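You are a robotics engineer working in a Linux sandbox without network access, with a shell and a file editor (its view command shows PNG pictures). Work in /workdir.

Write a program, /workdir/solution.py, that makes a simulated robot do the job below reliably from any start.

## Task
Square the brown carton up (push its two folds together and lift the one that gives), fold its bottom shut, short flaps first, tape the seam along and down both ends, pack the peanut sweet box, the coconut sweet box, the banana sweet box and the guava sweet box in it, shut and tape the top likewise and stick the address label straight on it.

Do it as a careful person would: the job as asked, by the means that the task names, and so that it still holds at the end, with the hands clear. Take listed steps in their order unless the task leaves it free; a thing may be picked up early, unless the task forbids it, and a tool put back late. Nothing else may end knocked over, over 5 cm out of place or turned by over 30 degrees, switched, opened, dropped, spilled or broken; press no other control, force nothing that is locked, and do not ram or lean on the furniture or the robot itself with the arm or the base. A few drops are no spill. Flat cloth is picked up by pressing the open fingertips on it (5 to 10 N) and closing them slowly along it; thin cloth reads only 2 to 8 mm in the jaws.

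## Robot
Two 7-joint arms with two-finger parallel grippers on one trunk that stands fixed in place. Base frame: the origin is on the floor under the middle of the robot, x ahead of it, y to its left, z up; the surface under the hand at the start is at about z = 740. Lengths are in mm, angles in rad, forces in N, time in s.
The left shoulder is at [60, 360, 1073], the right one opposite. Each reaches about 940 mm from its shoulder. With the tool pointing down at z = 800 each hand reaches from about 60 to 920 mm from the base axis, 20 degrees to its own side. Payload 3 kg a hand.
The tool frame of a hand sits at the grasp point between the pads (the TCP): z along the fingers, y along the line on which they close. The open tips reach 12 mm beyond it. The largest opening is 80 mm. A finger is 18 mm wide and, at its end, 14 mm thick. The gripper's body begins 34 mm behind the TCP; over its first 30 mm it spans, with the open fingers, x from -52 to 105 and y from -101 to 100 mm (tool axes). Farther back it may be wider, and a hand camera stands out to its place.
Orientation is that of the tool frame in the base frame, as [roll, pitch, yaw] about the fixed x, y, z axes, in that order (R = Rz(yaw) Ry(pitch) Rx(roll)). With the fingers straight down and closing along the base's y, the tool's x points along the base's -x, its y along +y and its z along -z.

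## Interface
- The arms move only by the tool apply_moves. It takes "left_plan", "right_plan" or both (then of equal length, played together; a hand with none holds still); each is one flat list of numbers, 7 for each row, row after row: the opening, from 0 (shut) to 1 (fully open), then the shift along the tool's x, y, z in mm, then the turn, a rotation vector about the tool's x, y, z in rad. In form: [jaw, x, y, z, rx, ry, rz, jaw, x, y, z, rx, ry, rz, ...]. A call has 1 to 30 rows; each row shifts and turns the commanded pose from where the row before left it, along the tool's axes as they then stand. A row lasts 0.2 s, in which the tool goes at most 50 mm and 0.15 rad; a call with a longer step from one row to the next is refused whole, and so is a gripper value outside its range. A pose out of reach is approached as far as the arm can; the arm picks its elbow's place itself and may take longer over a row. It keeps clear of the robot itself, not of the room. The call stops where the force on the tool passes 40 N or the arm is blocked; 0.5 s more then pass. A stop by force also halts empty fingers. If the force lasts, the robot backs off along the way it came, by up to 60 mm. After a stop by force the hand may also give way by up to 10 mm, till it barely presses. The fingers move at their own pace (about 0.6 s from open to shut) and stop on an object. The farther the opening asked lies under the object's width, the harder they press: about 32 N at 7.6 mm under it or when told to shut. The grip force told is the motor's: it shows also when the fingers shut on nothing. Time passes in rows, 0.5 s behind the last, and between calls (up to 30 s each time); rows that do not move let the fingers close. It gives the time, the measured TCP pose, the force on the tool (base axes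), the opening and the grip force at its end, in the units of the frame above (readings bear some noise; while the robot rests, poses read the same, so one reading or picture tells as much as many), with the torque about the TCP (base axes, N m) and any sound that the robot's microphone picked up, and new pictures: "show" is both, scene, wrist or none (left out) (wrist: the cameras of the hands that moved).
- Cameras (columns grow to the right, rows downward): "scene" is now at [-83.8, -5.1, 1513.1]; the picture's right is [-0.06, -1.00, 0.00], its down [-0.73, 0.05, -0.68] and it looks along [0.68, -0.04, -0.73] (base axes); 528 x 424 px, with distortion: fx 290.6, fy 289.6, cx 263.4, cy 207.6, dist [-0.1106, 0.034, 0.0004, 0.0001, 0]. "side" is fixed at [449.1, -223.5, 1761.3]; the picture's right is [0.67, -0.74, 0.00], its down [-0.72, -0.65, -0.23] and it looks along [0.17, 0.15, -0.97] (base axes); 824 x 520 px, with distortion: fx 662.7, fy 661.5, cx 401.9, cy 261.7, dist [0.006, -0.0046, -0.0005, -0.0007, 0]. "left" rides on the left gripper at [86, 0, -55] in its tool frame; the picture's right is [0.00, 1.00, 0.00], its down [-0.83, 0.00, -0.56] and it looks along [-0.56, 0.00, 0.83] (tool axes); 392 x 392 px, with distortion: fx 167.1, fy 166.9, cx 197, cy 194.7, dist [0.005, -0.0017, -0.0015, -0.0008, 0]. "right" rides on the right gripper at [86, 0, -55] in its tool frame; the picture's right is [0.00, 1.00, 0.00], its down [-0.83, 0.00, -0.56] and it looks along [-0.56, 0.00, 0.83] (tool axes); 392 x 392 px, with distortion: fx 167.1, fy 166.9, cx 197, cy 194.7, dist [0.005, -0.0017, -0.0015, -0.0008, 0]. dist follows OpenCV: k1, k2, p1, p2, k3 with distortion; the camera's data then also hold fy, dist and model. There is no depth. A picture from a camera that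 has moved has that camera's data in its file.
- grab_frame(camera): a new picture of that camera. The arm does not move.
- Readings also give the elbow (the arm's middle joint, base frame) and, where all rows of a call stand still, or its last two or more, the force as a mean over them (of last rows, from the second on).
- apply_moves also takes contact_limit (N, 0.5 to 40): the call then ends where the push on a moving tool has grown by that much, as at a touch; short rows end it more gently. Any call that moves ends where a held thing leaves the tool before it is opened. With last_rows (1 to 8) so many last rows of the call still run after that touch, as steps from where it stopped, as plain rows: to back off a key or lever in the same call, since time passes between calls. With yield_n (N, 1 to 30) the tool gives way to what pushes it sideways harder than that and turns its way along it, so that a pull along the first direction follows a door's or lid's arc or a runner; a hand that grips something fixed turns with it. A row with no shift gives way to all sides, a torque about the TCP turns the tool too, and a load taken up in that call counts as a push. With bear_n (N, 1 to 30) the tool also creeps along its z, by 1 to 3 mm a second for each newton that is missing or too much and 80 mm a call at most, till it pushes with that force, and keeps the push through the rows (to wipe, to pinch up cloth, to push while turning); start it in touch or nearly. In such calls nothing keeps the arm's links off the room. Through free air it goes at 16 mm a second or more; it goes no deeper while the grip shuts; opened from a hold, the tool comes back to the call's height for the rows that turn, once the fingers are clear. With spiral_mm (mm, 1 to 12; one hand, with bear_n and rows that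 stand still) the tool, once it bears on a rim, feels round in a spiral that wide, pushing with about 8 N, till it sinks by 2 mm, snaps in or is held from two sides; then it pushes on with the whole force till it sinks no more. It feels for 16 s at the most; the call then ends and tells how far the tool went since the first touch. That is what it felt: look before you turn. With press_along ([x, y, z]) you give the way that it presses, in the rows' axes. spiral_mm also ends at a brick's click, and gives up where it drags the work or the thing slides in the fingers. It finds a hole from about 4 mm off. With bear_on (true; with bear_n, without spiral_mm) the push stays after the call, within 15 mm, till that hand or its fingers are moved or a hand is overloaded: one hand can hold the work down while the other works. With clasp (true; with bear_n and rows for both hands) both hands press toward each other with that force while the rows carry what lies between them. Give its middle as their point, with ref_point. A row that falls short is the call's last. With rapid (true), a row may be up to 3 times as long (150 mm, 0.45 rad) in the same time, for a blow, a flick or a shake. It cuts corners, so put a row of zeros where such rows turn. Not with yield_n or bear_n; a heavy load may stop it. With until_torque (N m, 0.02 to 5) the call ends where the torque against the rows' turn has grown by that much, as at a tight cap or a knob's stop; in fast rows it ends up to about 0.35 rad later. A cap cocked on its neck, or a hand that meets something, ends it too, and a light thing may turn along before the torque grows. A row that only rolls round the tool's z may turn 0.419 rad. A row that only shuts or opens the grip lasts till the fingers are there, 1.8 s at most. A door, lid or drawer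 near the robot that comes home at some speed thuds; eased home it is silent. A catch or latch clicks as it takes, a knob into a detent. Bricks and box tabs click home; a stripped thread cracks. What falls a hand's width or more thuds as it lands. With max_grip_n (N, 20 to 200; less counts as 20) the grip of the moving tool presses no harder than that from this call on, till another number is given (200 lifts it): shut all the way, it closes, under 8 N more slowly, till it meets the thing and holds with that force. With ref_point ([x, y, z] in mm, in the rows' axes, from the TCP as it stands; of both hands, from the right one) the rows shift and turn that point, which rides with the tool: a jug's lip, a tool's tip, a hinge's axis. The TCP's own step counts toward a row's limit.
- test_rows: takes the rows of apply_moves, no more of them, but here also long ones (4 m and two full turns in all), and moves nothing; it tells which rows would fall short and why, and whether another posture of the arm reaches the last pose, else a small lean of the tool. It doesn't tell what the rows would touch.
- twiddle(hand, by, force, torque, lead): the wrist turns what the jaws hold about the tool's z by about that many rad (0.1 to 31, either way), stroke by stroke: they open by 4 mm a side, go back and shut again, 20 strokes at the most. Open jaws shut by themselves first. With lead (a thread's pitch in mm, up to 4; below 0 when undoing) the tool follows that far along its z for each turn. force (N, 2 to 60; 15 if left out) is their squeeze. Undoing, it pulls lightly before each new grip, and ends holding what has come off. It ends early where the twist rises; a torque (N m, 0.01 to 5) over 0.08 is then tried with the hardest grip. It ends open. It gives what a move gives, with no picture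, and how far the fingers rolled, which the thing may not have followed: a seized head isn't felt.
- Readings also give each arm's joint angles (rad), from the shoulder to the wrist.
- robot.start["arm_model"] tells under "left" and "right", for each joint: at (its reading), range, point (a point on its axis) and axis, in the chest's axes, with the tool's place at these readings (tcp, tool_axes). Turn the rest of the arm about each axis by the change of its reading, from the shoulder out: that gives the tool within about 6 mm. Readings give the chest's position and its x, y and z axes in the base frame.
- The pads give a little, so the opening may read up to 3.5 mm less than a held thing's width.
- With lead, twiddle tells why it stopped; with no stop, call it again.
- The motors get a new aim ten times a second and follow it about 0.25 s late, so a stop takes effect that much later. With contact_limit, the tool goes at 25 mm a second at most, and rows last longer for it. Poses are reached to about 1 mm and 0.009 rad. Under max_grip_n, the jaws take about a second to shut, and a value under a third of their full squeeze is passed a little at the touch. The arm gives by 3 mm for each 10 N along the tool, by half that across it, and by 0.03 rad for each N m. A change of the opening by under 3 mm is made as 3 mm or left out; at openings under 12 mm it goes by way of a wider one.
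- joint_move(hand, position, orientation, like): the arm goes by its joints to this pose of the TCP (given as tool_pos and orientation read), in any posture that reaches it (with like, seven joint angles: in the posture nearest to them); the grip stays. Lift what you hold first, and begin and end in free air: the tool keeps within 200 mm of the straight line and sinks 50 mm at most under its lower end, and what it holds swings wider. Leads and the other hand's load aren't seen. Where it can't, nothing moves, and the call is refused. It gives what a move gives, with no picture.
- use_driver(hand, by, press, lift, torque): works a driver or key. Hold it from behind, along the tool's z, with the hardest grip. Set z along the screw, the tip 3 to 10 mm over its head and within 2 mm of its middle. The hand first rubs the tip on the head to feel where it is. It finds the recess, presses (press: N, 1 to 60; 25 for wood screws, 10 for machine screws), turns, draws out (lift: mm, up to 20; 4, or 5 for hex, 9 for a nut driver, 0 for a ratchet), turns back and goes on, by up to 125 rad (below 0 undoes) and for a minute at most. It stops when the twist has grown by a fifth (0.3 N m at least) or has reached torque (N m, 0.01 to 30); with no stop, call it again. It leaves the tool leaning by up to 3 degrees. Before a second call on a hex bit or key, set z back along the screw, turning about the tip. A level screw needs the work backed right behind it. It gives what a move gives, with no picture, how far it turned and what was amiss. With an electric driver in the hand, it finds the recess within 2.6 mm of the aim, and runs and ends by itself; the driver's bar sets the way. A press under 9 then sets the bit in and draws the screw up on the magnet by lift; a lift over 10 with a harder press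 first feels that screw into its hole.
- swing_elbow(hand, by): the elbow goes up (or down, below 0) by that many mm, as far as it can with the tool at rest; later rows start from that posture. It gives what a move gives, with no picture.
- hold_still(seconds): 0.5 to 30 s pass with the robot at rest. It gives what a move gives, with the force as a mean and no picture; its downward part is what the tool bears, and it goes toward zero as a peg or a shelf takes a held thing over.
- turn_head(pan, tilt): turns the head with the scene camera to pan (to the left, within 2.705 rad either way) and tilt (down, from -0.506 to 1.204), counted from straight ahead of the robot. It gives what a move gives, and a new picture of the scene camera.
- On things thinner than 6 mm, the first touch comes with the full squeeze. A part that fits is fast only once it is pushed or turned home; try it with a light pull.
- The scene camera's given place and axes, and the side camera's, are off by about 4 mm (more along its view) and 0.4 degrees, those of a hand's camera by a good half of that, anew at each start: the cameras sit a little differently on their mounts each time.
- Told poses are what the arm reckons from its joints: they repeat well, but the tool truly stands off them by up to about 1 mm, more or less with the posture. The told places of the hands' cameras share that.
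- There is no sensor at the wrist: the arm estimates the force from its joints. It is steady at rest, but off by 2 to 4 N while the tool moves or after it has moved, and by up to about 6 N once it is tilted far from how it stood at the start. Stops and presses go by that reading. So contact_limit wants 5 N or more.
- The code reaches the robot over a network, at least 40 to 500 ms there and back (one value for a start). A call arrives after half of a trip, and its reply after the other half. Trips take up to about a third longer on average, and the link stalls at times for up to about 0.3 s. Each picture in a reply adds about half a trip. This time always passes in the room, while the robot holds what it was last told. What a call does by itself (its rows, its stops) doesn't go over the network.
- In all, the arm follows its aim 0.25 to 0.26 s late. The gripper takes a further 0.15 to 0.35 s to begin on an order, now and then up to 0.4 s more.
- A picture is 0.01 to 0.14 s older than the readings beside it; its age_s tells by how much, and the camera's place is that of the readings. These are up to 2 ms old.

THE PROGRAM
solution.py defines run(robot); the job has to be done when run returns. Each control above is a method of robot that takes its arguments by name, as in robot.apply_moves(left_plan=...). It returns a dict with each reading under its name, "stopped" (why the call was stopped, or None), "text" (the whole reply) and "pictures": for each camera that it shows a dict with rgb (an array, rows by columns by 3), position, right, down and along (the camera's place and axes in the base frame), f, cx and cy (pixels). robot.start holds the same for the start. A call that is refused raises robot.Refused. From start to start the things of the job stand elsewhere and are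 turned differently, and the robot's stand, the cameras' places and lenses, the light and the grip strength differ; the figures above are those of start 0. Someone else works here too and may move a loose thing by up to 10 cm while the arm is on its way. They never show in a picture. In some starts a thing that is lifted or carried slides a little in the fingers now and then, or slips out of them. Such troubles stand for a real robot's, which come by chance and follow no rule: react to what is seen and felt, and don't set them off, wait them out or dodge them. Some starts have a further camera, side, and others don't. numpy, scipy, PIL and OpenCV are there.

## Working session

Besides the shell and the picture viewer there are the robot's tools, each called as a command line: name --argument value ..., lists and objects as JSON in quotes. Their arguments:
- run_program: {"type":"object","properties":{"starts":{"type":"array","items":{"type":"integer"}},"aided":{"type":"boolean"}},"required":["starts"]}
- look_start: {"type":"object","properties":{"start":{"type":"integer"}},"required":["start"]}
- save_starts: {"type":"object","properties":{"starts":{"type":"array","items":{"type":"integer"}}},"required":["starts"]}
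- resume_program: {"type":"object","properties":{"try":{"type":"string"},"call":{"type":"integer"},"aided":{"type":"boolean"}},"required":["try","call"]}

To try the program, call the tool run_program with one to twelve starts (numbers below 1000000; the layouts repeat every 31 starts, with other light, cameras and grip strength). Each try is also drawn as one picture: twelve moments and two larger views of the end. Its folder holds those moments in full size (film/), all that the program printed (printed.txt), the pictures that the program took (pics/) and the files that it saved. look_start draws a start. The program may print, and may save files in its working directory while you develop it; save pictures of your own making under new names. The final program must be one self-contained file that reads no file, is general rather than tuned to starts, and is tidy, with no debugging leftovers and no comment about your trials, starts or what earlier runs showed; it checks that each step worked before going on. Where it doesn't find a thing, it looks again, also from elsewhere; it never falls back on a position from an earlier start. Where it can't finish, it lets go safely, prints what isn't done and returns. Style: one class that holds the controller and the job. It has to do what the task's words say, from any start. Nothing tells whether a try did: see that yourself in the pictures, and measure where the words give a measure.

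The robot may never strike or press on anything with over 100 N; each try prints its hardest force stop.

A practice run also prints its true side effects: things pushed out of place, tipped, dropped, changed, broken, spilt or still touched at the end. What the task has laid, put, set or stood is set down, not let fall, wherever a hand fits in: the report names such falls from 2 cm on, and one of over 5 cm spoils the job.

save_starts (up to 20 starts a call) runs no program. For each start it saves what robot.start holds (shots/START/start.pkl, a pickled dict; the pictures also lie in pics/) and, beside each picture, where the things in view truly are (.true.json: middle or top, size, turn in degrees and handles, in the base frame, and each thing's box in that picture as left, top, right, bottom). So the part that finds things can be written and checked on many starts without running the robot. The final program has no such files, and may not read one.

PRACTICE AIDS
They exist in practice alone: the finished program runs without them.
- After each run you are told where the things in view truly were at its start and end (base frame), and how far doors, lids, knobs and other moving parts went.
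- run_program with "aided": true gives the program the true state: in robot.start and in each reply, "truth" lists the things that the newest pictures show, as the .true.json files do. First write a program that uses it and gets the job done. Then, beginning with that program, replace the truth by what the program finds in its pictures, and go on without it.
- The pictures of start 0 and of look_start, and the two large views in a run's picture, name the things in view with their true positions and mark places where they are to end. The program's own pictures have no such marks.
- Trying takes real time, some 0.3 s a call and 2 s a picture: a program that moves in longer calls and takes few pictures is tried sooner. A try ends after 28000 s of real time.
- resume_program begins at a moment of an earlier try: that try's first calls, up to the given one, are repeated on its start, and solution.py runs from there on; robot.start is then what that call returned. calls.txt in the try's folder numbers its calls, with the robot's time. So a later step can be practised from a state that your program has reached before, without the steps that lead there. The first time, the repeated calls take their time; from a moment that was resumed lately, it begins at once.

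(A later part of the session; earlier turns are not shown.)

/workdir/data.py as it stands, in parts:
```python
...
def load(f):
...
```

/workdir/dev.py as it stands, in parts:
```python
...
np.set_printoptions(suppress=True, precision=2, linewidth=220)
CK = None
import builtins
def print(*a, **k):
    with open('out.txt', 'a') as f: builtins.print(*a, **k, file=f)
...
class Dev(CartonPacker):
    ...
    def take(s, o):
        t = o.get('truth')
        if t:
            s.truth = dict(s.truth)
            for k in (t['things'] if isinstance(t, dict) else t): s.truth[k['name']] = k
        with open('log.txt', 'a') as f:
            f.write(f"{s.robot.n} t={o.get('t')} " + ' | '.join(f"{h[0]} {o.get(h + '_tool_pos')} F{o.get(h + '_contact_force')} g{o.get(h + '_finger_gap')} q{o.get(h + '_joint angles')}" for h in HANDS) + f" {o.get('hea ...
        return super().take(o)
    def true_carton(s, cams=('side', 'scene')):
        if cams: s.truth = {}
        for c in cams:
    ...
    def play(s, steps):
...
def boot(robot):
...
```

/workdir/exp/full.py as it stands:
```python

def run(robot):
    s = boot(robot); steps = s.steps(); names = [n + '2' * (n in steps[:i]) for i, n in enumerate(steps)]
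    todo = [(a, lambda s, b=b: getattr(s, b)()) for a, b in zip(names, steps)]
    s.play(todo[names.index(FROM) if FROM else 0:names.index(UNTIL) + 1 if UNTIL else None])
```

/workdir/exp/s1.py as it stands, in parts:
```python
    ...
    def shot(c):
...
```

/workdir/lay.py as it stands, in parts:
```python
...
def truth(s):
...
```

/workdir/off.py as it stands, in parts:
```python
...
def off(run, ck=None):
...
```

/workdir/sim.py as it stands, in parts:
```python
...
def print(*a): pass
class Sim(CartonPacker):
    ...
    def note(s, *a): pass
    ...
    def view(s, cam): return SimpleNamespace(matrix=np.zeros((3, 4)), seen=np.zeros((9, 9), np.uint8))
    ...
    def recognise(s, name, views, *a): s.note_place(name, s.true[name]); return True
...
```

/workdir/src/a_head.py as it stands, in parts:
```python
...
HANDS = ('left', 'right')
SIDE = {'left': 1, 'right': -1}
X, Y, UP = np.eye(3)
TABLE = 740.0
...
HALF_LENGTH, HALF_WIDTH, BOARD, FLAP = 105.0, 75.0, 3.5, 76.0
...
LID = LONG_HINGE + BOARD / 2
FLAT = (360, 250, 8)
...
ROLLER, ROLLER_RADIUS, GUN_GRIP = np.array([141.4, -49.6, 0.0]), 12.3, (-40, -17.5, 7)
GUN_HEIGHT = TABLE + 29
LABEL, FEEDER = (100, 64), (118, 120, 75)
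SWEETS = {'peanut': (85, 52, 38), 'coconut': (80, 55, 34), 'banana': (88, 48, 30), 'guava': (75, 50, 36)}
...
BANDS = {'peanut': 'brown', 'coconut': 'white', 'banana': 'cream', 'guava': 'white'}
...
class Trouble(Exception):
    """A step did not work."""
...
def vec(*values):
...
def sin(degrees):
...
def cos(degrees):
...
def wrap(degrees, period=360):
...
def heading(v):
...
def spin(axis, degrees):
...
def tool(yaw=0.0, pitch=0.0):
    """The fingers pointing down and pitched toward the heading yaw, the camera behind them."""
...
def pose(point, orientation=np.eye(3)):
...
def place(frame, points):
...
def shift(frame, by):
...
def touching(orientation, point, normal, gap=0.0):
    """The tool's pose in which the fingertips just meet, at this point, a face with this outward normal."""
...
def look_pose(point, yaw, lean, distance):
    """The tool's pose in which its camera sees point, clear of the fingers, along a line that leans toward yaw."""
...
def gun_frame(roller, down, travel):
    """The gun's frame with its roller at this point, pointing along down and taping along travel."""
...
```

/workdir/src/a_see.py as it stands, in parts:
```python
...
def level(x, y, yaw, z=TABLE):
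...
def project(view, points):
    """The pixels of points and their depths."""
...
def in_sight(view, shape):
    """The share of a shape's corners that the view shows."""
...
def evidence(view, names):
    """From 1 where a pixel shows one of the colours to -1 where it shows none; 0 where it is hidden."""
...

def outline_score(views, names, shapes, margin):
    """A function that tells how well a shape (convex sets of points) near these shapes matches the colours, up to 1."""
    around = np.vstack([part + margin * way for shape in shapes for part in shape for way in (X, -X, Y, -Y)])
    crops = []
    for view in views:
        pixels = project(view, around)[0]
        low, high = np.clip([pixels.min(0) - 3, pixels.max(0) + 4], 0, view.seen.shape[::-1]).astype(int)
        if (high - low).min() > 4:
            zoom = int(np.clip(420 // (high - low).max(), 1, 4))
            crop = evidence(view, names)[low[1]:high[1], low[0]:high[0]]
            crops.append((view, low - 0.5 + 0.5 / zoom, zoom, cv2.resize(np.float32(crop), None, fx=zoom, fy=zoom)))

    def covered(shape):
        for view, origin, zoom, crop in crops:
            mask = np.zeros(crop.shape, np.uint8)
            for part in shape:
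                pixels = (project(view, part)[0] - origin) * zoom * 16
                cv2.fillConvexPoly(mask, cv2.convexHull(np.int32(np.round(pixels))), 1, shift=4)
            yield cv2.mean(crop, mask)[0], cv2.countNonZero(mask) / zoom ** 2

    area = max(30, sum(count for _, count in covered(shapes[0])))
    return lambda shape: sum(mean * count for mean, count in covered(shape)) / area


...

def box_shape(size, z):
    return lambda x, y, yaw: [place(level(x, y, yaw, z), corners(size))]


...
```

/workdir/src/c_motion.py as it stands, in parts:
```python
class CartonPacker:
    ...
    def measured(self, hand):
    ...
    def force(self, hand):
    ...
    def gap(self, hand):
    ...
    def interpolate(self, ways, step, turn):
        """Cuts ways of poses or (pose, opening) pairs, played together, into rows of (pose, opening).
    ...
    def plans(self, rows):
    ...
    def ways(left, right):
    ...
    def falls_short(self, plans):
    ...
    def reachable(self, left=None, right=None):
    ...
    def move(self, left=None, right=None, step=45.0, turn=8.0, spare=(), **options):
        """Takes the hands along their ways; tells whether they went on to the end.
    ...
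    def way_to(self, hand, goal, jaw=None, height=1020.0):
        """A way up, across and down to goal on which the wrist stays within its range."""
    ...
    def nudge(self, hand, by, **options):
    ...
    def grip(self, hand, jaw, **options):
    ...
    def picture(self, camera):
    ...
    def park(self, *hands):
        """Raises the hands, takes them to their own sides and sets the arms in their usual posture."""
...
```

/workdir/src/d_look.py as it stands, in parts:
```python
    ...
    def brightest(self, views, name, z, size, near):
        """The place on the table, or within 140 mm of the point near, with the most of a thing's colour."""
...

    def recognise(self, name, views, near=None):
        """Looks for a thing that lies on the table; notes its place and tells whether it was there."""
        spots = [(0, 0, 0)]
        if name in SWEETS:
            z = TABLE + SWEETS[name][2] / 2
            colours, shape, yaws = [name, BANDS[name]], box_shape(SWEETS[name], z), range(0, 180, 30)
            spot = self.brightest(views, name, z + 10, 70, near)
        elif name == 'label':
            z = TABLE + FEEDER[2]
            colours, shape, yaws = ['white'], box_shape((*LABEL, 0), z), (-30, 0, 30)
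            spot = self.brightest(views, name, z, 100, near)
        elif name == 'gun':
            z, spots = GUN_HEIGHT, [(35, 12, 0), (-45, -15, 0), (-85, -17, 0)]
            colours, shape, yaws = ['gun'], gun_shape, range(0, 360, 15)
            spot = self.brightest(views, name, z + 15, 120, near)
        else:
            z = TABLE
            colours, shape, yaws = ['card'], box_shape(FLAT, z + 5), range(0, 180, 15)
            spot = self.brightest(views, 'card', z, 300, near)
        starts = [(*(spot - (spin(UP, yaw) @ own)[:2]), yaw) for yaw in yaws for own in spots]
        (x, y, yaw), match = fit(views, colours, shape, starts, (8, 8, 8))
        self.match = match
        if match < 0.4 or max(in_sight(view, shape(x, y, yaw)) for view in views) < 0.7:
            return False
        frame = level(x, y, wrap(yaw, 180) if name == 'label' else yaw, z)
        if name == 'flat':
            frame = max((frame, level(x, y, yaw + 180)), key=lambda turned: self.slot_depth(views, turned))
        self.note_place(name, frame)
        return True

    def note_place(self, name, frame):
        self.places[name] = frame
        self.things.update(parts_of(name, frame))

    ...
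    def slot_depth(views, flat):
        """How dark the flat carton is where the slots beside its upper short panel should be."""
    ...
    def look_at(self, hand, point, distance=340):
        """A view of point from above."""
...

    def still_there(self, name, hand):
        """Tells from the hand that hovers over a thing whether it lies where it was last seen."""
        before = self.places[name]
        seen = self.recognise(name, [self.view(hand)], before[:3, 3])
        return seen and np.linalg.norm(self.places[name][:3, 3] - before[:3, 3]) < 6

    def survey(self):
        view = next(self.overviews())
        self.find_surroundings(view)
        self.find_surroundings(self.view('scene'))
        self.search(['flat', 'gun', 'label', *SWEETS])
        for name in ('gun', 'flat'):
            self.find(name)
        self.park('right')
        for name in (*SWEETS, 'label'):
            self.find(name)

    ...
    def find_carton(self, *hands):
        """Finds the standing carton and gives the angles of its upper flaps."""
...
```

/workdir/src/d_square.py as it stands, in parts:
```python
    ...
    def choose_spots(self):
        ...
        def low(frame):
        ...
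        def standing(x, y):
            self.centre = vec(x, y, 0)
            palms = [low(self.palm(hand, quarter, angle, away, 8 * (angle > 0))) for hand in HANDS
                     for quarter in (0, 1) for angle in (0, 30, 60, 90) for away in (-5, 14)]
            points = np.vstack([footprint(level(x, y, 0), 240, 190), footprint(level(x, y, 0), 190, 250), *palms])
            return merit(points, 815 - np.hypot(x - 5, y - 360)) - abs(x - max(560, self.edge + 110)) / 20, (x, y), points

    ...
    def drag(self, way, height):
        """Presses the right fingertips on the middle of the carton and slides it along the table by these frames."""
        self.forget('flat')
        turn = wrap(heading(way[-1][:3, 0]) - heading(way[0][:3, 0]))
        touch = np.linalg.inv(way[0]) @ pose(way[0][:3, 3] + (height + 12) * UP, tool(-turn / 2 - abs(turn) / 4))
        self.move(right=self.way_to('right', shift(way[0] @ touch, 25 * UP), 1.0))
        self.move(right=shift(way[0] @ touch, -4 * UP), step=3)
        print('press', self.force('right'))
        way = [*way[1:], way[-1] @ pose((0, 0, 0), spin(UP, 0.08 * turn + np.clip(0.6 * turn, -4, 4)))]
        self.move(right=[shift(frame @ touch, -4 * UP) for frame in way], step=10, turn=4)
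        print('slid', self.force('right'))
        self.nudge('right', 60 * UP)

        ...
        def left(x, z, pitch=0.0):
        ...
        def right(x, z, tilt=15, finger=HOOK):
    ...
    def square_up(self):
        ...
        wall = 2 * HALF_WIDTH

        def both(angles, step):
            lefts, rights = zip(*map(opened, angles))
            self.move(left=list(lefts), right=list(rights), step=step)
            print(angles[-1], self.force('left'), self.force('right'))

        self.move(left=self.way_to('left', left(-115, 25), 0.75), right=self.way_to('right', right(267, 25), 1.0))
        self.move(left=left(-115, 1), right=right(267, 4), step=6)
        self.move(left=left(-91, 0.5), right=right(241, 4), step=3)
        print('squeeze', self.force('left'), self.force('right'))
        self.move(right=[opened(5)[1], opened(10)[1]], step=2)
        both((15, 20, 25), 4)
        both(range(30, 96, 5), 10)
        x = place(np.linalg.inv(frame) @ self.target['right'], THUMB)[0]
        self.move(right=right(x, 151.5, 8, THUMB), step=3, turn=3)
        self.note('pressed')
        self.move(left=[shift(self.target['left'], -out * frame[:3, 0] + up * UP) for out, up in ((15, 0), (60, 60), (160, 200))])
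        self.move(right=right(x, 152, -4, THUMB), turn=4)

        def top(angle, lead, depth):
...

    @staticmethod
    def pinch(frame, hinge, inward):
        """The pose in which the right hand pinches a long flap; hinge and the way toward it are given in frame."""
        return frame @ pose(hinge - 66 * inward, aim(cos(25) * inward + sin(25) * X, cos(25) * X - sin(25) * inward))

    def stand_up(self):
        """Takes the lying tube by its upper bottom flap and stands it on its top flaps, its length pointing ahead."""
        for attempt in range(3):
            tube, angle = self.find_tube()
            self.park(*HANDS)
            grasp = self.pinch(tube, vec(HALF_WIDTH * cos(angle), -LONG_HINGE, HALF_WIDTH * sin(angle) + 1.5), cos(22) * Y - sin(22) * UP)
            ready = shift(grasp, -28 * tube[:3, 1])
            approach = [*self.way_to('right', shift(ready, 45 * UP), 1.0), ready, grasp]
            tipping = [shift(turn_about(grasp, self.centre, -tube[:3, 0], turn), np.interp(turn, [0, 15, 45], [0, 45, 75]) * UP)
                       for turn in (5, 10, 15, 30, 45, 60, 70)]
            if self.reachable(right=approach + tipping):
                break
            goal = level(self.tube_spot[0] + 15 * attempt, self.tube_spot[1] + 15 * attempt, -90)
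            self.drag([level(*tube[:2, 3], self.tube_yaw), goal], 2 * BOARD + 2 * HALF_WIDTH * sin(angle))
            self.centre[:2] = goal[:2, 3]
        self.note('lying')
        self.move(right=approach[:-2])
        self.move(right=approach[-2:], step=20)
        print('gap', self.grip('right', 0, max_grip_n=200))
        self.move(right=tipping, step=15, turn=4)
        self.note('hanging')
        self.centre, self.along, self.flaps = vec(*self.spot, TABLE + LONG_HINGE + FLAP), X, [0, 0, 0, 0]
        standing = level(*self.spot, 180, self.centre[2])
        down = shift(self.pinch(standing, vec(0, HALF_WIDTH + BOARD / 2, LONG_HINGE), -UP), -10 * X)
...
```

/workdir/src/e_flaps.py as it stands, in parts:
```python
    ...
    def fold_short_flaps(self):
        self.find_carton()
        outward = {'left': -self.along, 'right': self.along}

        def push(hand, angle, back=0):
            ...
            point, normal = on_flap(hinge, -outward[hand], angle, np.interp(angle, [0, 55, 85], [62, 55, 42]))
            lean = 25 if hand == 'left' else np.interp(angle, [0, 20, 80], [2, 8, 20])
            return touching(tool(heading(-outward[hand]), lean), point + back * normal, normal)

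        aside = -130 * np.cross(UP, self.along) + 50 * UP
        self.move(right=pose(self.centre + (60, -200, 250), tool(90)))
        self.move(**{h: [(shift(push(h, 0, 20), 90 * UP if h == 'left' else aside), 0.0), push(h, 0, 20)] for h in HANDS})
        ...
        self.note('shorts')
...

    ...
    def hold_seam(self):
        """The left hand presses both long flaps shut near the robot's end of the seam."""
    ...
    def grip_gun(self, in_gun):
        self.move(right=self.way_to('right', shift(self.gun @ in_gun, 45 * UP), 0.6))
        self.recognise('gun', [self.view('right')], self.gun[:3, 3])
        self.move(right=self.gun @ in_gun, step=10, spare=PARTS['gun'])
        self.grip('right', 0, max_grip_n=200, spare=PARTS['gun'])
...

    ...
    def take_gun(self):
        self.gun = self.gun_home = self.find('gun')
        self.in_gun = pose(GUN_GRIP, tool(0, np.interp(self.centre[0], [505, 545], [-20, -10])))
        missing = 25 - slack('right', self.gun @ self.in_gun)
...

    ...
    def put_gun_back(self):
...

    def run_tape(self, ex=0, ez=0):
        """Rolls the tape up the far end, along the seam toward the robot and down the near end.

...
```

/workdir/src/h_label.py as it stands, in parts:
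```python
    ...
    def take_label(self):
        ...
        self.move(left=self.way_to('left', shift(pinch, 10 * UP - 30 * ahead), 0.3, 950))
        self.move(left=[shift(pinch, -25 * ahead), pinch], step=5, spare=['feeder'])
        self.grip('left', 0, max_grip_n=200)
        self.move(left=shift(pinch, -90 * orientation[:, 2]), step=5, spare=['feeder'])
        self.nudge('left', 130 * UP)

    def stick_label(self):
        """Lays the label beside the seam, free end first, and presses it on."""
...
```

View /workdir/runs/087_start22/film/10_800s.png

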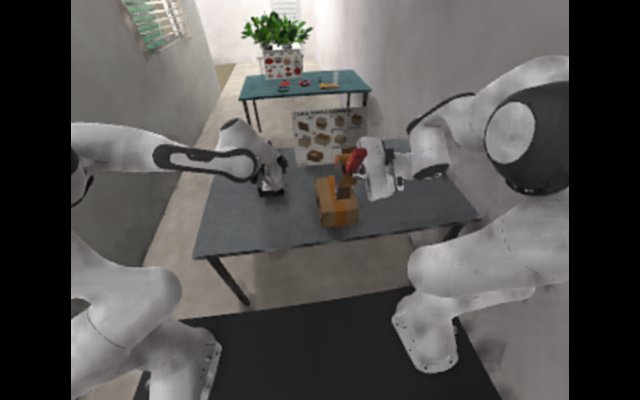

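```bash
cd /workdir && grep -rh "robot's body\|the robot itself\|trunk\|its own" runs/0[45]*/printed.txt runs/0[45]*/out.txt 2>/dev/null | cut -c1-400 | sort | uniq | head -8; grep -n "" runs/087_start22/out.txt | sed -n '/STEP tape call/,/STEP turn_over/p' | cut -c1-230
```

```text
   UNREACHABLE right hand would fall short: row 7, 8 (row 7: the arm would meet the robot's body; short by 4.0 mm and 0.0 rad; no clear posture reaches the last pose from here; it does with the tool turned by [-0.07, 0.0, 0.244] rad about the base axes)
79:STEP tape call 214 t 304
80:  #218 carton 0.89 [ 558.4  -188.76  867.  ] yaw -1.4 [53. 55. 98. 91.] | err [1.9  2.43 0.8 ] -0.3 th=90 kB=51 kt=1 fB=50 ft=1 lB=87 rB=87
81:  #232 carton 0.76 [ 554.72 -186.15  867.  ] yaw 1.3 [116. 146. 111. 104.] | err [-1.46  5.79  0.83] 2.3 th=90 kB=90 fB=90 ft=1 lB=90 rB=90 rt=0
82:  see gun True 0.91 [ 614.31 -567.36] 10.3 
83:  see gun False 0.68 [ 614.31 -567.36] 10.3 err [ 0.31 -1.36] 0.3
84:  feel 3.0 2.5739915447942394 1.2000000000000002
85:  feel 0.0 -0.32600845520573785 1.7999999999999998
86:  feel -3.0 -0.36288753611393076 8.8
87:  gun up centre [0.1 0.2 0.4] handle [-92.9 -17.8  -0.6] droop -0.7 [-1. -1. -5.]
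88:(133.5, -48, 0) [134.    1.9 -47.3] [-2.5 -0.4 -4.3] 21.8 []
89:(111.5, -44, 0) [119.4   0.1 -44.2] [ 3.7 -0.3 -5.3] 22.2 ['rip']
90:(111.5, 3, 0) [115.3   1.5   2.6] [ 2.2 -0.2 -2.6] 22.2 ['rip']
91:(106.5, 12, 0) [106.1   0.9  11.9] [-1.8  0.2 -4.5] 21.8 []
92:(45, 7.5, 0) [45.2  1.2 11.6] [ 1.2 -0.4  7. ] 21.8 ['rip', 'rip']
93:(-108.5, 6, -45) [-107.6   -3.2    6.6] [-0.4 -0.2  0.2] 22.6 ['rip', 'rip', 'rip', 'rip', 'rip', 'rip', 'rip', 'rip']
94:(-119.5, -1, -50) [-120.2   -3.5   -1.9] [-2.3 -0.1 -5.2] 22.2 []
95:(-112.5, -16, -50) [-117.4   -3.4  -19.9] [-5.5  0.  -5. ] 22.2 ['rip']
96:(-112.5, -48, -50) [-116.7   -3.   -51.1] [-5.6  0.7 -3.8] 22.2 ['rip']
97:(-133.5, -48, -50) [-134.2   -4.4  -48.1] [-1.5  0.3 -4.9] 22.2 []
98: #286 t=400 off: c=[ 557. -192.  866.] x=[-1.    0.01  0.  ] z=[-0.  0. -1.] th=89.7 kB=90 fB=90 ft=1 lB=90 rB=90 Fl[ 2.5 -1.8 -1.6] Fr[-1.6 -0.6 -5.1] snap
99:  gun down centre [0.5 0.3 0.2] handle [-93.1 -17.5   0.1] droop -0.1 [ 0.5  0.8 -4.1]
100:STEP turn_over call 301 t 424
```

```bash
cd /workdir && python3 - <<'E'
import re
def sub(f,a,b):
    s=open(f).read(); assert s.count(a)==1,(f,a,s.count(a)); open(f,'w').write(s.replace(a,b))
sub('src/d_square.py',"abs(x - max(560, self.edge + 110)) / 20","abs(x - np.clip(self.edge + 110, 560, 620)) / 20")
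sub('src/e_flaps.py',"""            lean = 25 if hand == 'left' else np.interp(angle, [0, 20, 80], [2, 8, 20])
            return touching(tool(heading(-outward[hand]), lean), point + back * normal, normal)

        aside = -130 * np.cross(UP, self.along) + 50 * UP
""","""            point += np.interp(angle, [30, 75], [0, 20]) * SIDE[hand] * across
            lean = 30 if hand == 'left' else np.interp(angle, [0, 20, 80], [2, 8, 15])
            return touching(tool(heading(-outward[hand]), lean), point + back * normal, normal)

        aside = -130 * across + 50 * UP
""")
sub('src/e_flaps.py',"""        outward = {'left': -self.along, 'right': self.along}
""","""        outward, across = {'left': -self.along, 'right': self.along}, np.cross(UP, self.along)
""")
E
cat > exp/h1.py <<'E'

def _run_tape(self):
    end = HALF_LENGTH + BOARD
    self.move(left=[shift(self.target['left'], 60 * UP), pose((430, 400, 1060), tool())])
    self.nudge('right', 120 * UP)
    for c in ((505, -180), (505, -255), (531, -240), (531, -225), (565, -195), (615, -135), (643, -105), (653, -95)):
        for pitch in (-10, -20):
            in_gun = pose(GUN_GRIP, tool(0, pitch)); out = []
            for yaw in (-4, 4):
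              along = spin(UP, yaw) @ X
              def at(a, up, tilt):
                roller = vec(*c, 867) + a * along + (LID + up) * UP
                return gun_frame(roller, -sin(tilt) * along - cos(tilt) * UP, sin(tilt) * UP - cos(tilt) * along) @ in_gun
              for far, near, z in ((0, -50, 0), (-10, -58, 0), (-10, -65, 0), (-10, -72, 0), (-10, -58, -72), (-10, -65, -72), (-10, -72, -72)):
                w = [at(end + 35, 50 + z, far), at(end + 25, -44 + z, far), at(end, 12 + z, far), at(-30, 7 + z, -20), at(-end, 6 + z, -45), at(-end - 11, z, near), at(-end - 4, -44 + z, near), at(-end - 25, -44 + z, near), at(-end - 28, 10 + z, near + 5), at(-end, 90 + z, -30)]
                t = self.falls_short(self.plans(self.interpolate(self.ways(None, w), 2000, 100)))
                out.append('ok' if not t else re.sub(r'.*row ([\d, ]+) \(row \d+: (.*?); short by ([\d.]+) mm.*', lambda m: m[1].replace(' ', '') + ':' + m[2][-8:].replace(' ', '') + m[3], t.replace('\n', ' ')))
            print(c, pitch, *out)
    self.move(left=look_pose(vec(100, -150, 1000), -130, 70, 380))
    self.picture('left')
    raise Trouble('end')
import re
Dev.run_tape = _run_tape
def run(robot):
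    s = boot(robot); s.play(['tape'])
E
./mk exp/h1.py 087_start6 tape
```

```text
try 087_start6 call 256 ['256 434.4 s apply_moves\n']
```

resume_program --try "087_start6" --call 256

```text
start 6: the program ran to its end; ended at 596 s after 275 calls; force stops 0; side effects: parcel gun is still touched; picture: runs/090_start6/film.png
truly, at the start (base frame, mm): peanut sweet box middle [636.0, 150.0, 759.0], turned 90.0 degrees; brown carton inside top [718.0, -132.0, 818.0], turned -108.0 degrees; coconut sweet box middle [626.0, 294.0, 757.0], turned 125.0 degrees; banana sweet box middle [717.0, 56.0, 755.0], turned -163.0 degrees; guava sweet box middle [863.0, 96.0, 758.0], turned 143.0 degrees; address label middle [778.0, 274.0, 815.0], turned -83.0 degrees; brown carton back bottom flap middle [629.0, -261.0, 751.0], turned to 0.0 degrees (shut 90.0, open 0.0); brown carton back wall middle [714.0, -288.0, 751.0], turned to 178.0 degrees (shut 90.0, open 0.0); brown carton front bottom flap middle [676.0, -118.0, 742.0], turned to 0.0 degrees (shut 90.0, open 0.0); brown carton left bottom flap middle [690.0, -91.0, 748.0], turned to 0.0 degrees (shut 90.0, open 0.0); label feeder middle [810.0, 278.0, 777.0], turned -83.0 degrees; brown carton back top flap middle [798.0, -316.0, 751.0], turned to 0.0 degrees (shut 90.0, open 0.0); brown carton left wall middle [770.0, -117.0, 748.0], turned to 2.0 degrees (shut 90.0, open 0.0); brown carton front top flap middle [845.0, -174.0, 742.0], turned to 0.0 degrees (shut 90.0, open 0.0); brown carton left top flap middle [851.0, -144.0, 748.0], turned to 0.0 degrees (shut 90.0, open 0.0)
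truly, at the end (base frame, mm): brown carton middle [633.0, -40.0, 866.0], turned 179.0 degrees; peanut sweet box middle [614.0, 149.0, 759.0], turned -180.0 degrees; brown carton inside top [632.0, -117.0, 911.0], turned 179.0 degrees; coconut sweet box middle [612.0, 299.0, 757.0], turned 45.0 degrees; banana sweet box middle [738.0, 100.0, 755.0], turned 45.0 degrees; guava sweet box middle [687.0, 399.0, 758.0], turned 180.0 degrees; address label middle [778.0, 274.0, 815.0], turned -83.0 degrees; red tape gun middle [651.0, -420.0, 1222.0], turned -81.0 degrees; brown carton back bottom flap middle [631.0, -164.0, 941.0], turned to 51.9 degrees (shut 90.0, open 0.0); brown carton right bottom flap middle [563.0, -116.0, 915.0], turned to 87.1 degrees (shut 90.0, open 0.0); brown carton right wall middle [525.0, -116.0, 866.0], turned to 89.9 degrees (shut 90.0, open 0.0); brown carton front bottom flap middle [633.0, -70.0, 941.0], turned to 51.9 degrees (shut 90.0, open 0.0)
truly, parts that move: brown carton back bottom flap turns from 90 (shut) to 0 (open) degrees: 0 at the start, 0 to 90.1 on the way, 51.9 at the end; brown carton back wall turns from 90 (shut) to 0 (open) degrees: 178 at the start, 90.1 to 178 on the way, 90.1 at the end; brown carton front bottom flap turns from 90 (shut) to 0 (open) degrees: 0 at the start, 0 to 90.1 on the way, 51.9 at the end; brown carton left bottom flap turns from 90 (shut) to 0 (open) degrees: 0 at the start, 0 to 89.7 on the way, 87.1 at the end; brown carton back top flap turns from 90 (shut) to 0 (open) degrees: 0 at the start, 0 to 0.8 on the way, 0.8 at the end; brown carton left wall turns from 90 (shut) to 0 (open) degrees: 2 at the start, 2 to 89.9 on the way, 89.9 at the end; brown carton front top flap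 turns from 90 (shut) to 0 (open) degrees: 0 at the start, 0 to 1.2 on the way, 0.9 at the end; brown carton left top flap turns from 90 (shut) to 0 (open) degrees: 0 at the start, 0 to 0 on the way, 0 at the end
TROUBLE tape 531 end
```

```bash
cd /workdir && cat $(ls -d runs/* | tail -1)/out.txt | cut -c1-260
```

```text
STEP tape call 256 t 434
  #260 carton 0.89 [ 633.29 -113.51  867.  ] yaw -0.4 [53. 54. 97. 87.] 
  #274 carton 0.75 [ 632.18 -110.18  867.  ] yaw 0.4 [120.  98. 128.  89.] 
  see gun True 0.94 [ 785.44 -542.27] -13.9 
  see gun False 0.28 [ 785.44 -542.27] -13.9 
  feel 3.0 2.341031655916481 1.6999999999999993
  feel 0.0 -0.27018435733180013 1.5
  feel -3.0 -2.308287053359436 4.8
  feel -6.0 -2.3412128417041913 16.2
(505, -180) -10 5,6,7,8,9,10:houlder)16.0 5,6,7,8,9,10:houlder)16.0 5,6,7,8,9,10:houlder)16.0 5,6,7,8,9,10:houlder)16.0 6,9,10:houlder)44.0 6,8,9,10:houlder)67.0 6,9,10:houlder)84.0 ok 6,8,9,10:t'sbody4.0 6,8,9,10:t'sbody22.0 6,7,8,9,10:t'sbody40.0 ok 9,10:t's
(505, -180) -20 9:houlder)20.0 9:houlder)45.0 6,9,10:houlder)6.0 6,9,10:houlder)20.0 ok ok ok ok ok ok ok ok ok ok
(505, -255) -10 7,8,9,10:t'sbody21.0 6,7,8,9:t'sbody25.0 6,7,8,9,10:t'sbody45.0 6,7,8,9,10:t'sbody66.0 9:houlder)32.0 9,10:t'sbody5.0 8,9,10:t'sbody8.0 ok ok ok ok ok ok 8,9:t'sbody5.0
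(505, -255) -20 ok ok 9:t'sbody17.0 9,10:t'sbody43.0 ok ok 9:t'sbody68.0 ok ok ok ok ok ok ok
(531, -240) -10 ok 9,10:t'sbody66.0 6,8,9,10:t'sbody17.0 6,8,9,10:houlder)32.0 ok ok ok ok ok ok ok ok ok ok
(531, -240) -20 ok ok ok ok ok ok ok ok ok ok ok ok ok ok
(531, -225) -10 ok 9:houlder)8.0 6,9,10:t'sbody8.0 6,9,10:t'sbody23.0 ok ok ok ok ok ok ok ok ok ok
(531, -225) -20 ok ok ok ok ok ok ok ok ok ok ok ok ok ok
(565, -195) -10 ok ok ok 9:houlder)35.0 ok ok ok ok ok ok ok ok ok ok
(565, -195) -20 ok ok ok ok ok ok ok ok ok ok ok ok ok ok
(615, -135) -10 ok ok ok ok ok ok ok ok ok ok ok ok ok ok
(615, -135) -20 ok ok ok ok ok ok ok ok ok ok ok ok ok ok
(643, -105) -10 ok ok ok ok ok ok ok ok ok ok ok ok ok ok
(643, -105) -20 ok ok ok ok ok ok ok ok ok ok ok ok ok ok
(653, -95) -10 ok ok ok ok ok ok ok ok ok ok ok ok ok ok
(653, -95) -20 ok ok ok ok ok ok ok ok ok ok ok ok ok ok
TROUBLE tape 531 end
left [ 271.    51.1 1175.1] [1.4, -0.812, -0.705, 2.588, 0.571, 1.131, -1.665]
right [ 633.7 -427.8 1260. ] [-0.513, 0.333, 0.002, 1.67, 1.517, 2.103, 1.166]
```

```bash
cd /workdir && f=$(ls runs/090_start6/pics/*_left.png | tail -1); python3 - "$f" <<'E'
import sys,json,cv2,numpy as np
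f=sys.argv[1]; j=json.load(open(f.replace('png','json'))); im=cv2.resize(cv2.imread(f),None,fx=1.8,fy=1.8,interpolation=cv2.INTER_CUBIC)
A=np.array([j['right'],j['down'],j['along']]); p=np.array(j['position']); print(p,A)
def px(P):
    q=A@(np.array(P)-p); return (int(1.8*(j['cx']+j['f']*q[0]/q[2])),int(1.8*(j['cy']+j['f']*q[1]/q[2])))
for x,c in ((0,(0,255,0)),(120,(0,0,255))):
    for z in (1000,):
        cv2.line(im,px((x,-100,z)),px((x,-300,z)),c,1)
cv2.circle(im,px((60,-360,1073)),5,(255,0,0),1)
cv2.imwrite('v/m.png',im)
E
```

```text
[ 330.   121.8 1132.2] [[ 0.7661 -0.6427  0.0021]
 [ 0.0238  0.0318  0.9992]
 [-0.6422 -0.7655  0.0397]]
```

View /workdir/v/m.png

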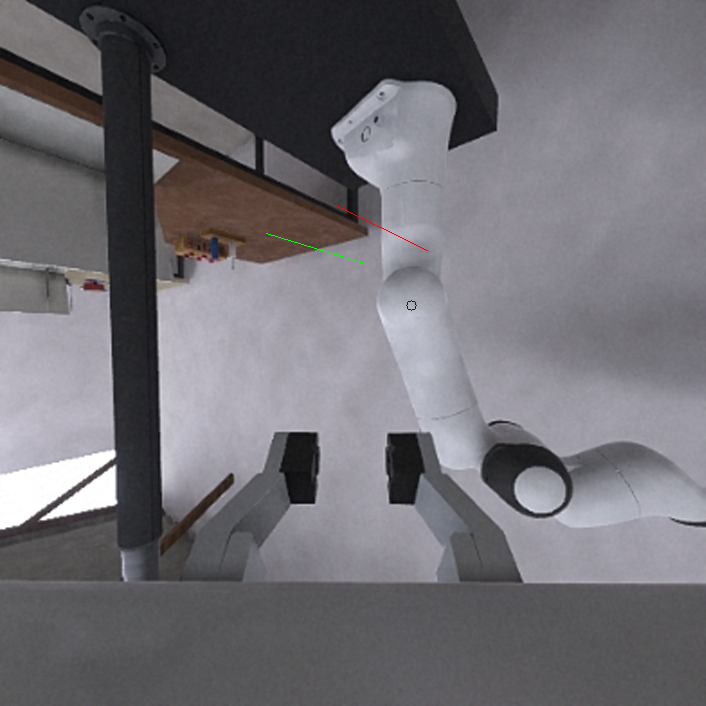

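```bash
cd /workdir
cat > /tmp/ed.py <<'E'
def sub(f,a,b):
    f='/workdir/src/'+f if '/' not in f else f
    s=open(f).read(); assert s.count(a)==1,(f,a,s.count(a)); open(f,'w').write(s.replace(a,b))
def between(f,a,b,new):
    f='/workdir/src/'+f if '/' not in f else f
    s=open(f).read(); assert s.count(a)==1,(f,a,s.count(a)); i=s.index(a); j=s.index(b,i+1) if b else len(s); open(f,'w').write(s[:i]+new+s[j:])
E
python3 - <<'E'
exec(open('/tmp/ed.py').read())
between('e_flaps.py','    def run_tape(',None,'''    def run_tape(self, deeper):
        """Rolls the tape up the far end, along the seam toward the robot and down the near end; tells whether it ran everywhere.

        The roller is aimed a few mm inside the card, and less so at the two edges, where it would jam. At the near end
        the gun is tilted as far as the arm allows, so that the push does not twist it in the fingers.
        """
        across, end, wall = np.cross(UP, self.along), HALF_LENGTH + BOARD, HALF_LENGTH + BOARD + 3 - deeper

        def at(along, up, tilt):
            roller = self.centre + along * self.along + (LID + up) * UP
            return gun_frame(roller, -sin(tilt) * self.along - cos(tilt) * UP, sin(tilt) * UP - cos(tilt) * self.along) @ self.in_gun

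        def roll(*stages, step=5):
            self.heard = []
            self.move(right=[at(*stage) for stage in stages], step=step)
            print(stages[-1], np.round(place(self.measured('right') @ np.linalg.inv(self.in_gun), ROLLER) - self.centre - LID * UP, 1), self.force('right'), self.reading['right_wrist_torque'][1], self.gap('right'), *self.heard)
            return self.heard.count('rip')

        roll((end + 35, 50, -8), (end + 25, -47, -8), step=30)
        far = roll((end + 14, -47, -8), (wall, -44, -8), step=3) + roll((wall, 3, -8))
        roll((end + 2, 10, -8), (end - 2, 12, -8), step=3)
        top = roll((end - 12, 9.5, -8), (end - 22, 7.5, -8), (45, 7.5 - deeper / 2, -8))
        side = touching(tool(heading(-across), 30), self.centre + 58 * across + LID * UP, UP, 80)
        lifted = shift(self.target['left'], 40 * UP)
        self.move(left=[lifted, shift(lifted, 120 * across), (shift(side, 40 * across + 40 * UP), 1.0), shift(side, 8 * UP)])
        self.move(left=shift(side, -9 * UP), step=3)
        top += roll((-30, 7 - deeper / 2, -18), (-end, 6, -45))
        away = [at(-end - 26, 10, -45), at(-end, 90, -30)]
        tilt = next((tilt for tilt in (-66, -62, -58, -54)
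                     if self.reachable(right=[at(-end - 11, 0, tilt), at(-end - 24, -44, tilt), *away])), -50)
        roll((-end - 10, 5, -50), (-end - 11, -1, tilt), step=3)
        near = roll((-end - 8, -9, tilt), (-wall - 2, -16, tilt), step=3) + roll((-wall - 2, -44, tilt))
        roll((-end - 22, -44, tilt))
        self.move(right=away, left=[shift(side, 40 * UP), shift(side, 150 * across + 100 * UP)], step=25)
        self.note('off')
        print('rips', far, top, near, self.reading['right_grip_force'])
        return far > 0 and top > 6 and near > 0

    def tape(self):
        for deeper in (0, 2, 3):
            self.find_carton()
            self.hold_seam()
            self.flaps = [90] * 4
            self.take_gun()
            laid = self.run_tape(deeper)
            self.park('left')
            self.put_gun_back()
            if laid:
                return
        raise Trouble('the tape does not come off the gun')
''')
sub('e_flaps.py',"[505, 545], [-20, -10]","[535, 565], [-20, -10]")
sub('e_flaps.py',"""        self.recognise('gun', [self.view('right')], self.gun[:3, 3])
""","""        print('hover', self.still_there('gun', 'right'))
""")
sub('a_see.py',"""            crop = evidence(view, names)[low[1]:high[1], low[0]:high[0]]
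""","""            crop = evidence(view, names)[low[1]:high[1], low[0]:high[0]]
""")
sub('a_see.py',"""            yield cv2.mean(crop, mask)[0], cv2.countNonZero(mask) / zoom ** 2

    area = max(30, sum(count for _, count in covered(shapes[0])))
    return lambda shape: sum(mean * count for mean, count in covered(shape)) / area
""","""            yield cv2.mean(crop, mask)[0], cv2.countNonZero(mask) / zoom ** 2

    area = max(30, sum(count for _, count in covered(shapes[0])))
    return lambda shape: sum(mean * count for mean, count in covered(shape)) / area
""")
E
sed -n 1,200p off.py; cat data.py
```

```text
"""offline access to the perception: exec(open('off.py').read())"""
import glob, json, re, sys, time
exec(''.join(open(f).read() for f in sorted(glob.glob('/workdir/src/*.py'))))
np.set_printoptions(suppress=True, precision=1, linewidth=200)
import data, kin
class Off(CartonPacker):
    def __init__(s):
        s.reading = {}; s.hand_points = np.vstack([lattice(*p) for p in HAND_PARTS]); s.greys = {}; s.edge = 500.; s.things = {}; s.mounts = {h: [] for h in HANDS}; s.places = {}; s.loose = list(SWEETS)
    def picture(s, cam): return s.pic
    def see(s, cam, pic, frames=None, gaps=None, elbows=None):
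        s.pic = pic
        for h in HANDS:
            T = (frames or {}).get(h, pose((380, 560 * SIDE[h], 1100), tool()))
            if h == cam:
                R = vec(pic['right'], pic['down'], pic['along']).T @ vec((0, 1, 0), (-.826, 0, -.563), (-.563, 0, .826)); T = pose(pic['position'] - R @ vec(86, 0, -55), R)
            s.reading.update({h + '_tool_pos': T[:3, 3], h + '_orientation': Rotation.from_matrix(T[:3, :3]).as_euler('xyz'), h + '_finger_gap': (gaps or {}).get(h, 80), h + '_elbow': (elbows or {}).get(h, (0, 420 * SIDE[h], 1400))})
        v = s.view(cam); v.pic = pic; return v
def show(v, shapes=(), k=2, ev=None):
    p = v.pic; lens = vec((p['f'], 0, p['cx']), (0, p['fy'], p['cy']), (0, 0, 1))
    im = cv2.undistort(p['rgb'], lens, vec(*p['dist']))[..., ::-1] if ev is None else np.uint8(np.dstack([(evidence(v, ev) + 1) * 110] * 3))
    im = cv2.resize(np.uint8(im * (0.6 + 0.4 * v.seen[..., None])), None, fx=k, fy=k, interpolation=cv2.INTER_CUBIC)
    for sh in shapes:
        for part in sh: cv2.polylines(im, [cv2.convexHull(np.int32((project(v, part)[0] + .5) * k * 16 - 8))], True, (0, 255, 0), 1, cv2.LINE_AA, 4)
    return im

import pickle
def off(run, ck=None):
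    d = glob.glob('/workdir/runs/' + run)[0]; c = pickle.load(open(d + '/ck.pkl', 'rb')); o = Off(); o.__dict__.update(c[ck or list(c)[-1]][1]); o.dir = d
    o.shot = lambda n, **k: (lambda f: o.see(f.split('_')[-1][:-4], data.load(f), **k))(glob.glob(f'{d}/pics/{n:03d}_*.png')[0])
    return o
import glob, json, cv2, numpy as np
def load(f):
    c = json.load(open(f[:-4] + '.json')); c['rgb'] = cv2.imread(f)[..., ::-1].copy(); return c
def survey_sets(run='079'):
    for d in sorted(glob.glob(f'/workdir/runs/{run}_*'), key=lambda d: int(d.split('start')[1])):
        yield int(d.split('start')[1]), json.load(open(d + '/truth.json')), [(f.split('_')[-1][:-4], load(f)) for f in sorted(glob.glob(d + '/pics/*.png')) if '/000_' not in f]
```

```bash
cd /workdir && python3 - <<'E'
exec(open('/tmp/ed.py').read())
between('a_see.py','def outline_score(','def box_shape(','''def outline_score(views, images, shapes, margin):
    """A function that sums the views' images inside the outline of a shape (convex sets of points) near these shapes."""
    around = np.vstack([part + margin * way for shape in shapes for part in shape for way in (X, -X, Y, -Y)])
    crops = []
    for view, image in zip(views, images):
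        pixels = project(view, around)[0]
        low, high = np.clip([pixels.min(0) - 3, pixels.max(0) + 4], 0, view.seen.shape[::-1]).astype(int)
        if (high - low).min() > 4:
            zoom = int(np.clip(420 // (high - low).max(), 1, 4))
            crop = np.float32(image[low[1]:high[1], low[0]:high[0]])
            crops.append((view, low - 0.5 + 0.5 / zoom, zoom, cv2.resize(crop, None, fx=zoom, fy=zoom)))

    def score(shape):
        total = 0.0
        for view, origin, zoom, crop in crops:
            mask = np.zeros(crop.shape, np.uint8)
            for part in shape:
                pixels = (project(view, part)[0] - origin) * zoom * 16
                cv2.fillConvexPoly(mask, cv2.convexHull(np.int32(np.round(pixels))), 1, shift=4)
            total += cv2.mean(crop, mask)[0] * cv2.countNonZero(mask) / zoom ** 2
        return total

    return score


def agreement(views, images, shape):
    """The mean of the images over what the views show of a shape."""
    seen = outline_score(views, [view.seen for view in views], [shape], 5)(shape)
    return outline_score(views, images, [shape], 5)(shape) / max(seen, 30)


def fit(views, names, shape, starts, steps, margin=35):
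    """The numbers with which shape best matches the colours, searched from the best starts, and the match, up to 1."""
    starts, steps, images = np.array(starts, float), np.array(steps, float), [evidence(view, names) for view in views]
    score = outline_score(views, images, [shape(*start) for start in starts], margin)

    def improve(numbers, scale):
        simplex = np.vstack([numbers / steps, numbers / steps + scale * np.eye(len(steps))])
        options = {'initial_simplex': simplex, 'xatol': 0.03 * scale, 'fatol': np.inf, 'maxfev': 70 * len(steps)}
        found = minimize(lambda scaled: -score(shape(*scaled * steps)), simplex[0], method='Nelder-Mead', options=options)
        return found.x * steps, -found.fun

    starts = sorted(starts, key=lambda start: -score(shape(*start)))[:3]
    best = max((improve(start, 1) for start in starts), key=lambda found: found[1])[0]
    best = improve(improve(best, -0.6)[0], 0.3)[0]
    return best, agreement(views, images, shape(*best))


''')
between('d_look.py','    def recognise(','    def note_place(','''    @staticmethod
    def looks(name):
        """A lying thing's colours, its shape as a function of its place and heading, and the height of its frame."""
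        if name in SWEETS:
            z = TABLE + SWEETS[name][2] / 2
            return [name, BANDS[name]], box_shape(SWEETS[name], z), z
        return {'label': (['white'], box_shape((*LABEL, 0), TABLE + FEEDER[2]), TABLE + FEEDER[2]),
                'gun': (['gun'], gun_shape, GUN_HEIGHT), 'flat': (['card'], box_shape(FLAT, TABLE + 5), TABLE)}[name]

    def recognise(self, name, views, near=None):
        """Looks for a thing that lies on the table; notes its place and tells whether it was there."""
        colours, shape, z = self.looks(name)
        shade, rise, size, yaws = {'label': (name, 0, 100, (-30, 0, 30)), 'gun': (name, 15, 120, range(0, 360, 15)),
                                   'flat': ('card', 0, 300, range(0, 180, 15))}.get(name, (name, 10, 70, range(0, 180, 30)))
        spot = self.brightest(views, shade, z + rise, size, near)
        middles = [(35, 12, 0), (-45, -15, 0), (-85, -17, 0)] if name == 'gun' else [(0, 0, 0)]
        starts = [(*(spot - (spin(UP, yaw) @ middle)[:2]), yaw) for yaw in yaws for middle in middles]
        (x, y, yaw), match = fit(views, colours, shape, starts, (8, 8, 8))
        self.match = match
        if match < 0.45 or max(in_sight(view, shape(x, y, yaw)) for view in views) < 0.7:
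            return False
        frame = level(x, y, wrap(yaw, 180) if name == 'label' else yaw, z)
        if name == 'flat':
            frame = max((frame, level(x, y, yaw + 180)), key=lambda turned: self.slot_depth(views, turned))
        self.note_place(name, frame)
        return True

''')
between('d_look.py','    def still_there(','    def survey(','''    def still_there(self, name, *hands):
        """Tells from the hands that hover over a thing whether it lies where it was last seen."""
        colours, shape, _ = self.looks(name)
        before = vec(*self.places[name][:2, 3], heading(self.places[name][:3, 0]))
        now, match = fit([self.view(hand) for hand in hands], colours, shape, [before], (5, 5, 3))
        print('   still', name, now - before, '%.2f' % match)
        return match > 0.45 and (np.abs(now - before) < (9, 9, 6)).all()

''')
sub('d_square.py',"""        self.move(right=self.way_to('right', shift(way[0] @ touch, 25 * UP), 1.0))
""","""        self.move(right=self.way_to('right', shift(way[0] @ touch, 110 * UP), 1.0))
        if height < 20: self.still_there('flat', 'right')
        self.move(right=shift(way[0] @ touch, 25 * UP))
""")
sub('d_square.py',"""        self.move(left=left(-115, 1), right=right(267, 4), step=6)
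""","""        self.still_there('flat', *HANDS)
        self.move(left=left(-115, 1), right=right(267, 4), step=6)
""")
sub('d_square.py',"both(range(30, 96, 5), 10)","both((30, 35, 40), 10)\n        both(range(45, 96, 5), 10)")
sub('h_label.py',"""        self.move(left=[shift(pinch, -25 * ahead), pinch], step=5, spare=['feeder'])
        self.grip('left', 0, max_grip_n=200)
""","""        self.still_there('label', 'left')
        self.move(left=[shift(pinch, -25 * ahead), pinch], step=5, spare=['feeder'])
        print('gap', self.grip('left', 0, max_grip_n=200))
""")
sub('h_label.py',"""        self.nudge('left', 130 * UP)
""","""        self.nudge('left', 130 * UP)
        self.picture('left')
""")
sub('h_label.py',"""        self.park('left')
""","""        self.park('left')
        self.look_at('left', self.centre + LID * UP, 260)
        self.park('left')
""")
E
cat > /tmp/t8.py <<'E'
exec(open('/workdir/off.py').read())
for run,n in (('087_start22',273),('087_start1',280)):
    o=off(run,'turn_over'); v=o.shot(n,gaps={'right':48}); o.view=lambda h:v
    f=o.places['gun']
    for d in ((0,0,0),(20,0,0),(-20,0,0),(0,15,0),(0,0,12),(60,60,0)):
        o.places['gun']=f@level(*d,0); print(d,o.still_there('gun','right'))
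E
python3 /tmp/t8.py
```

```text
   still gun [-2.645  1.13   0.153] 0.86
(0, 0, 0) True
   still gun [-22.076  -2.273   0.194] 0.86
(20, 0, 0) False
   still gun [17.08   4.643  0.107] 0.85
(-20, 0, 0) False
   still gun [  0.068 -13.632   0.129] 0.86
(0, 15, 0) False
   still gun [ -2.425   1.357 -11.767] 0.86
(0, 0, 12) False
   still gun [15.658  8.285 60.754] -0.33
(60, 60, 0) False
   still gun [-3.134  0.117  0.186] 0.92
(0, 0, 0) True
   still gun [-22.842  -3.266   0.195] 0.92
(20, 0, 0) False
   still gun [16.499  3.373  0.106] 0.91
(-20, 0, 0) False
   still gun [ -0.529 -14.698   0.161] 0.91
(0, 15, 0) False
   still gun [ -3.119   0.088 -11.834] 0.91
(0, 0, 12) False
   still gun [13.386 59.449 68.46 ] -0.04
(60, 60, 0) False
```

```bash
cd /workdir && python3 - <<'E'
exec(open('/tmp/ed.py').read())
sub('/workdir/dev.py',"""            for k in (t['things'] if isinstance(t, dict) else t): s.truth[k['name']] = k
""","""            for k in (t['things'] if isinstance(t, dict) else t):
                s.truth[k['name']] = k; n = k['name']
                if 'centre' in k and (n.endswith('box') or n in ('red tape gun', 'label feeder', 'brown carton')):
                    c = np.array(k['centre']); old = LAST.setdefault(n, (c, 0)); LAST[n] = (c, o.get('t'))
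                    if np.linalg.norm(c - old[0]) > 12 and c[2] < 800: print(f"  MOVED {n} {old[0]}@{old[1]} -> {c}@{o.get('t')} yaw {k['yaw']} tilt {k.get('tilt')}")
""")
sub('/workdir/dev.py',"CK = None\n","CK = None\nLAST = {}\n")
E
./mk exp/full.py
```

```text
(no output)
```

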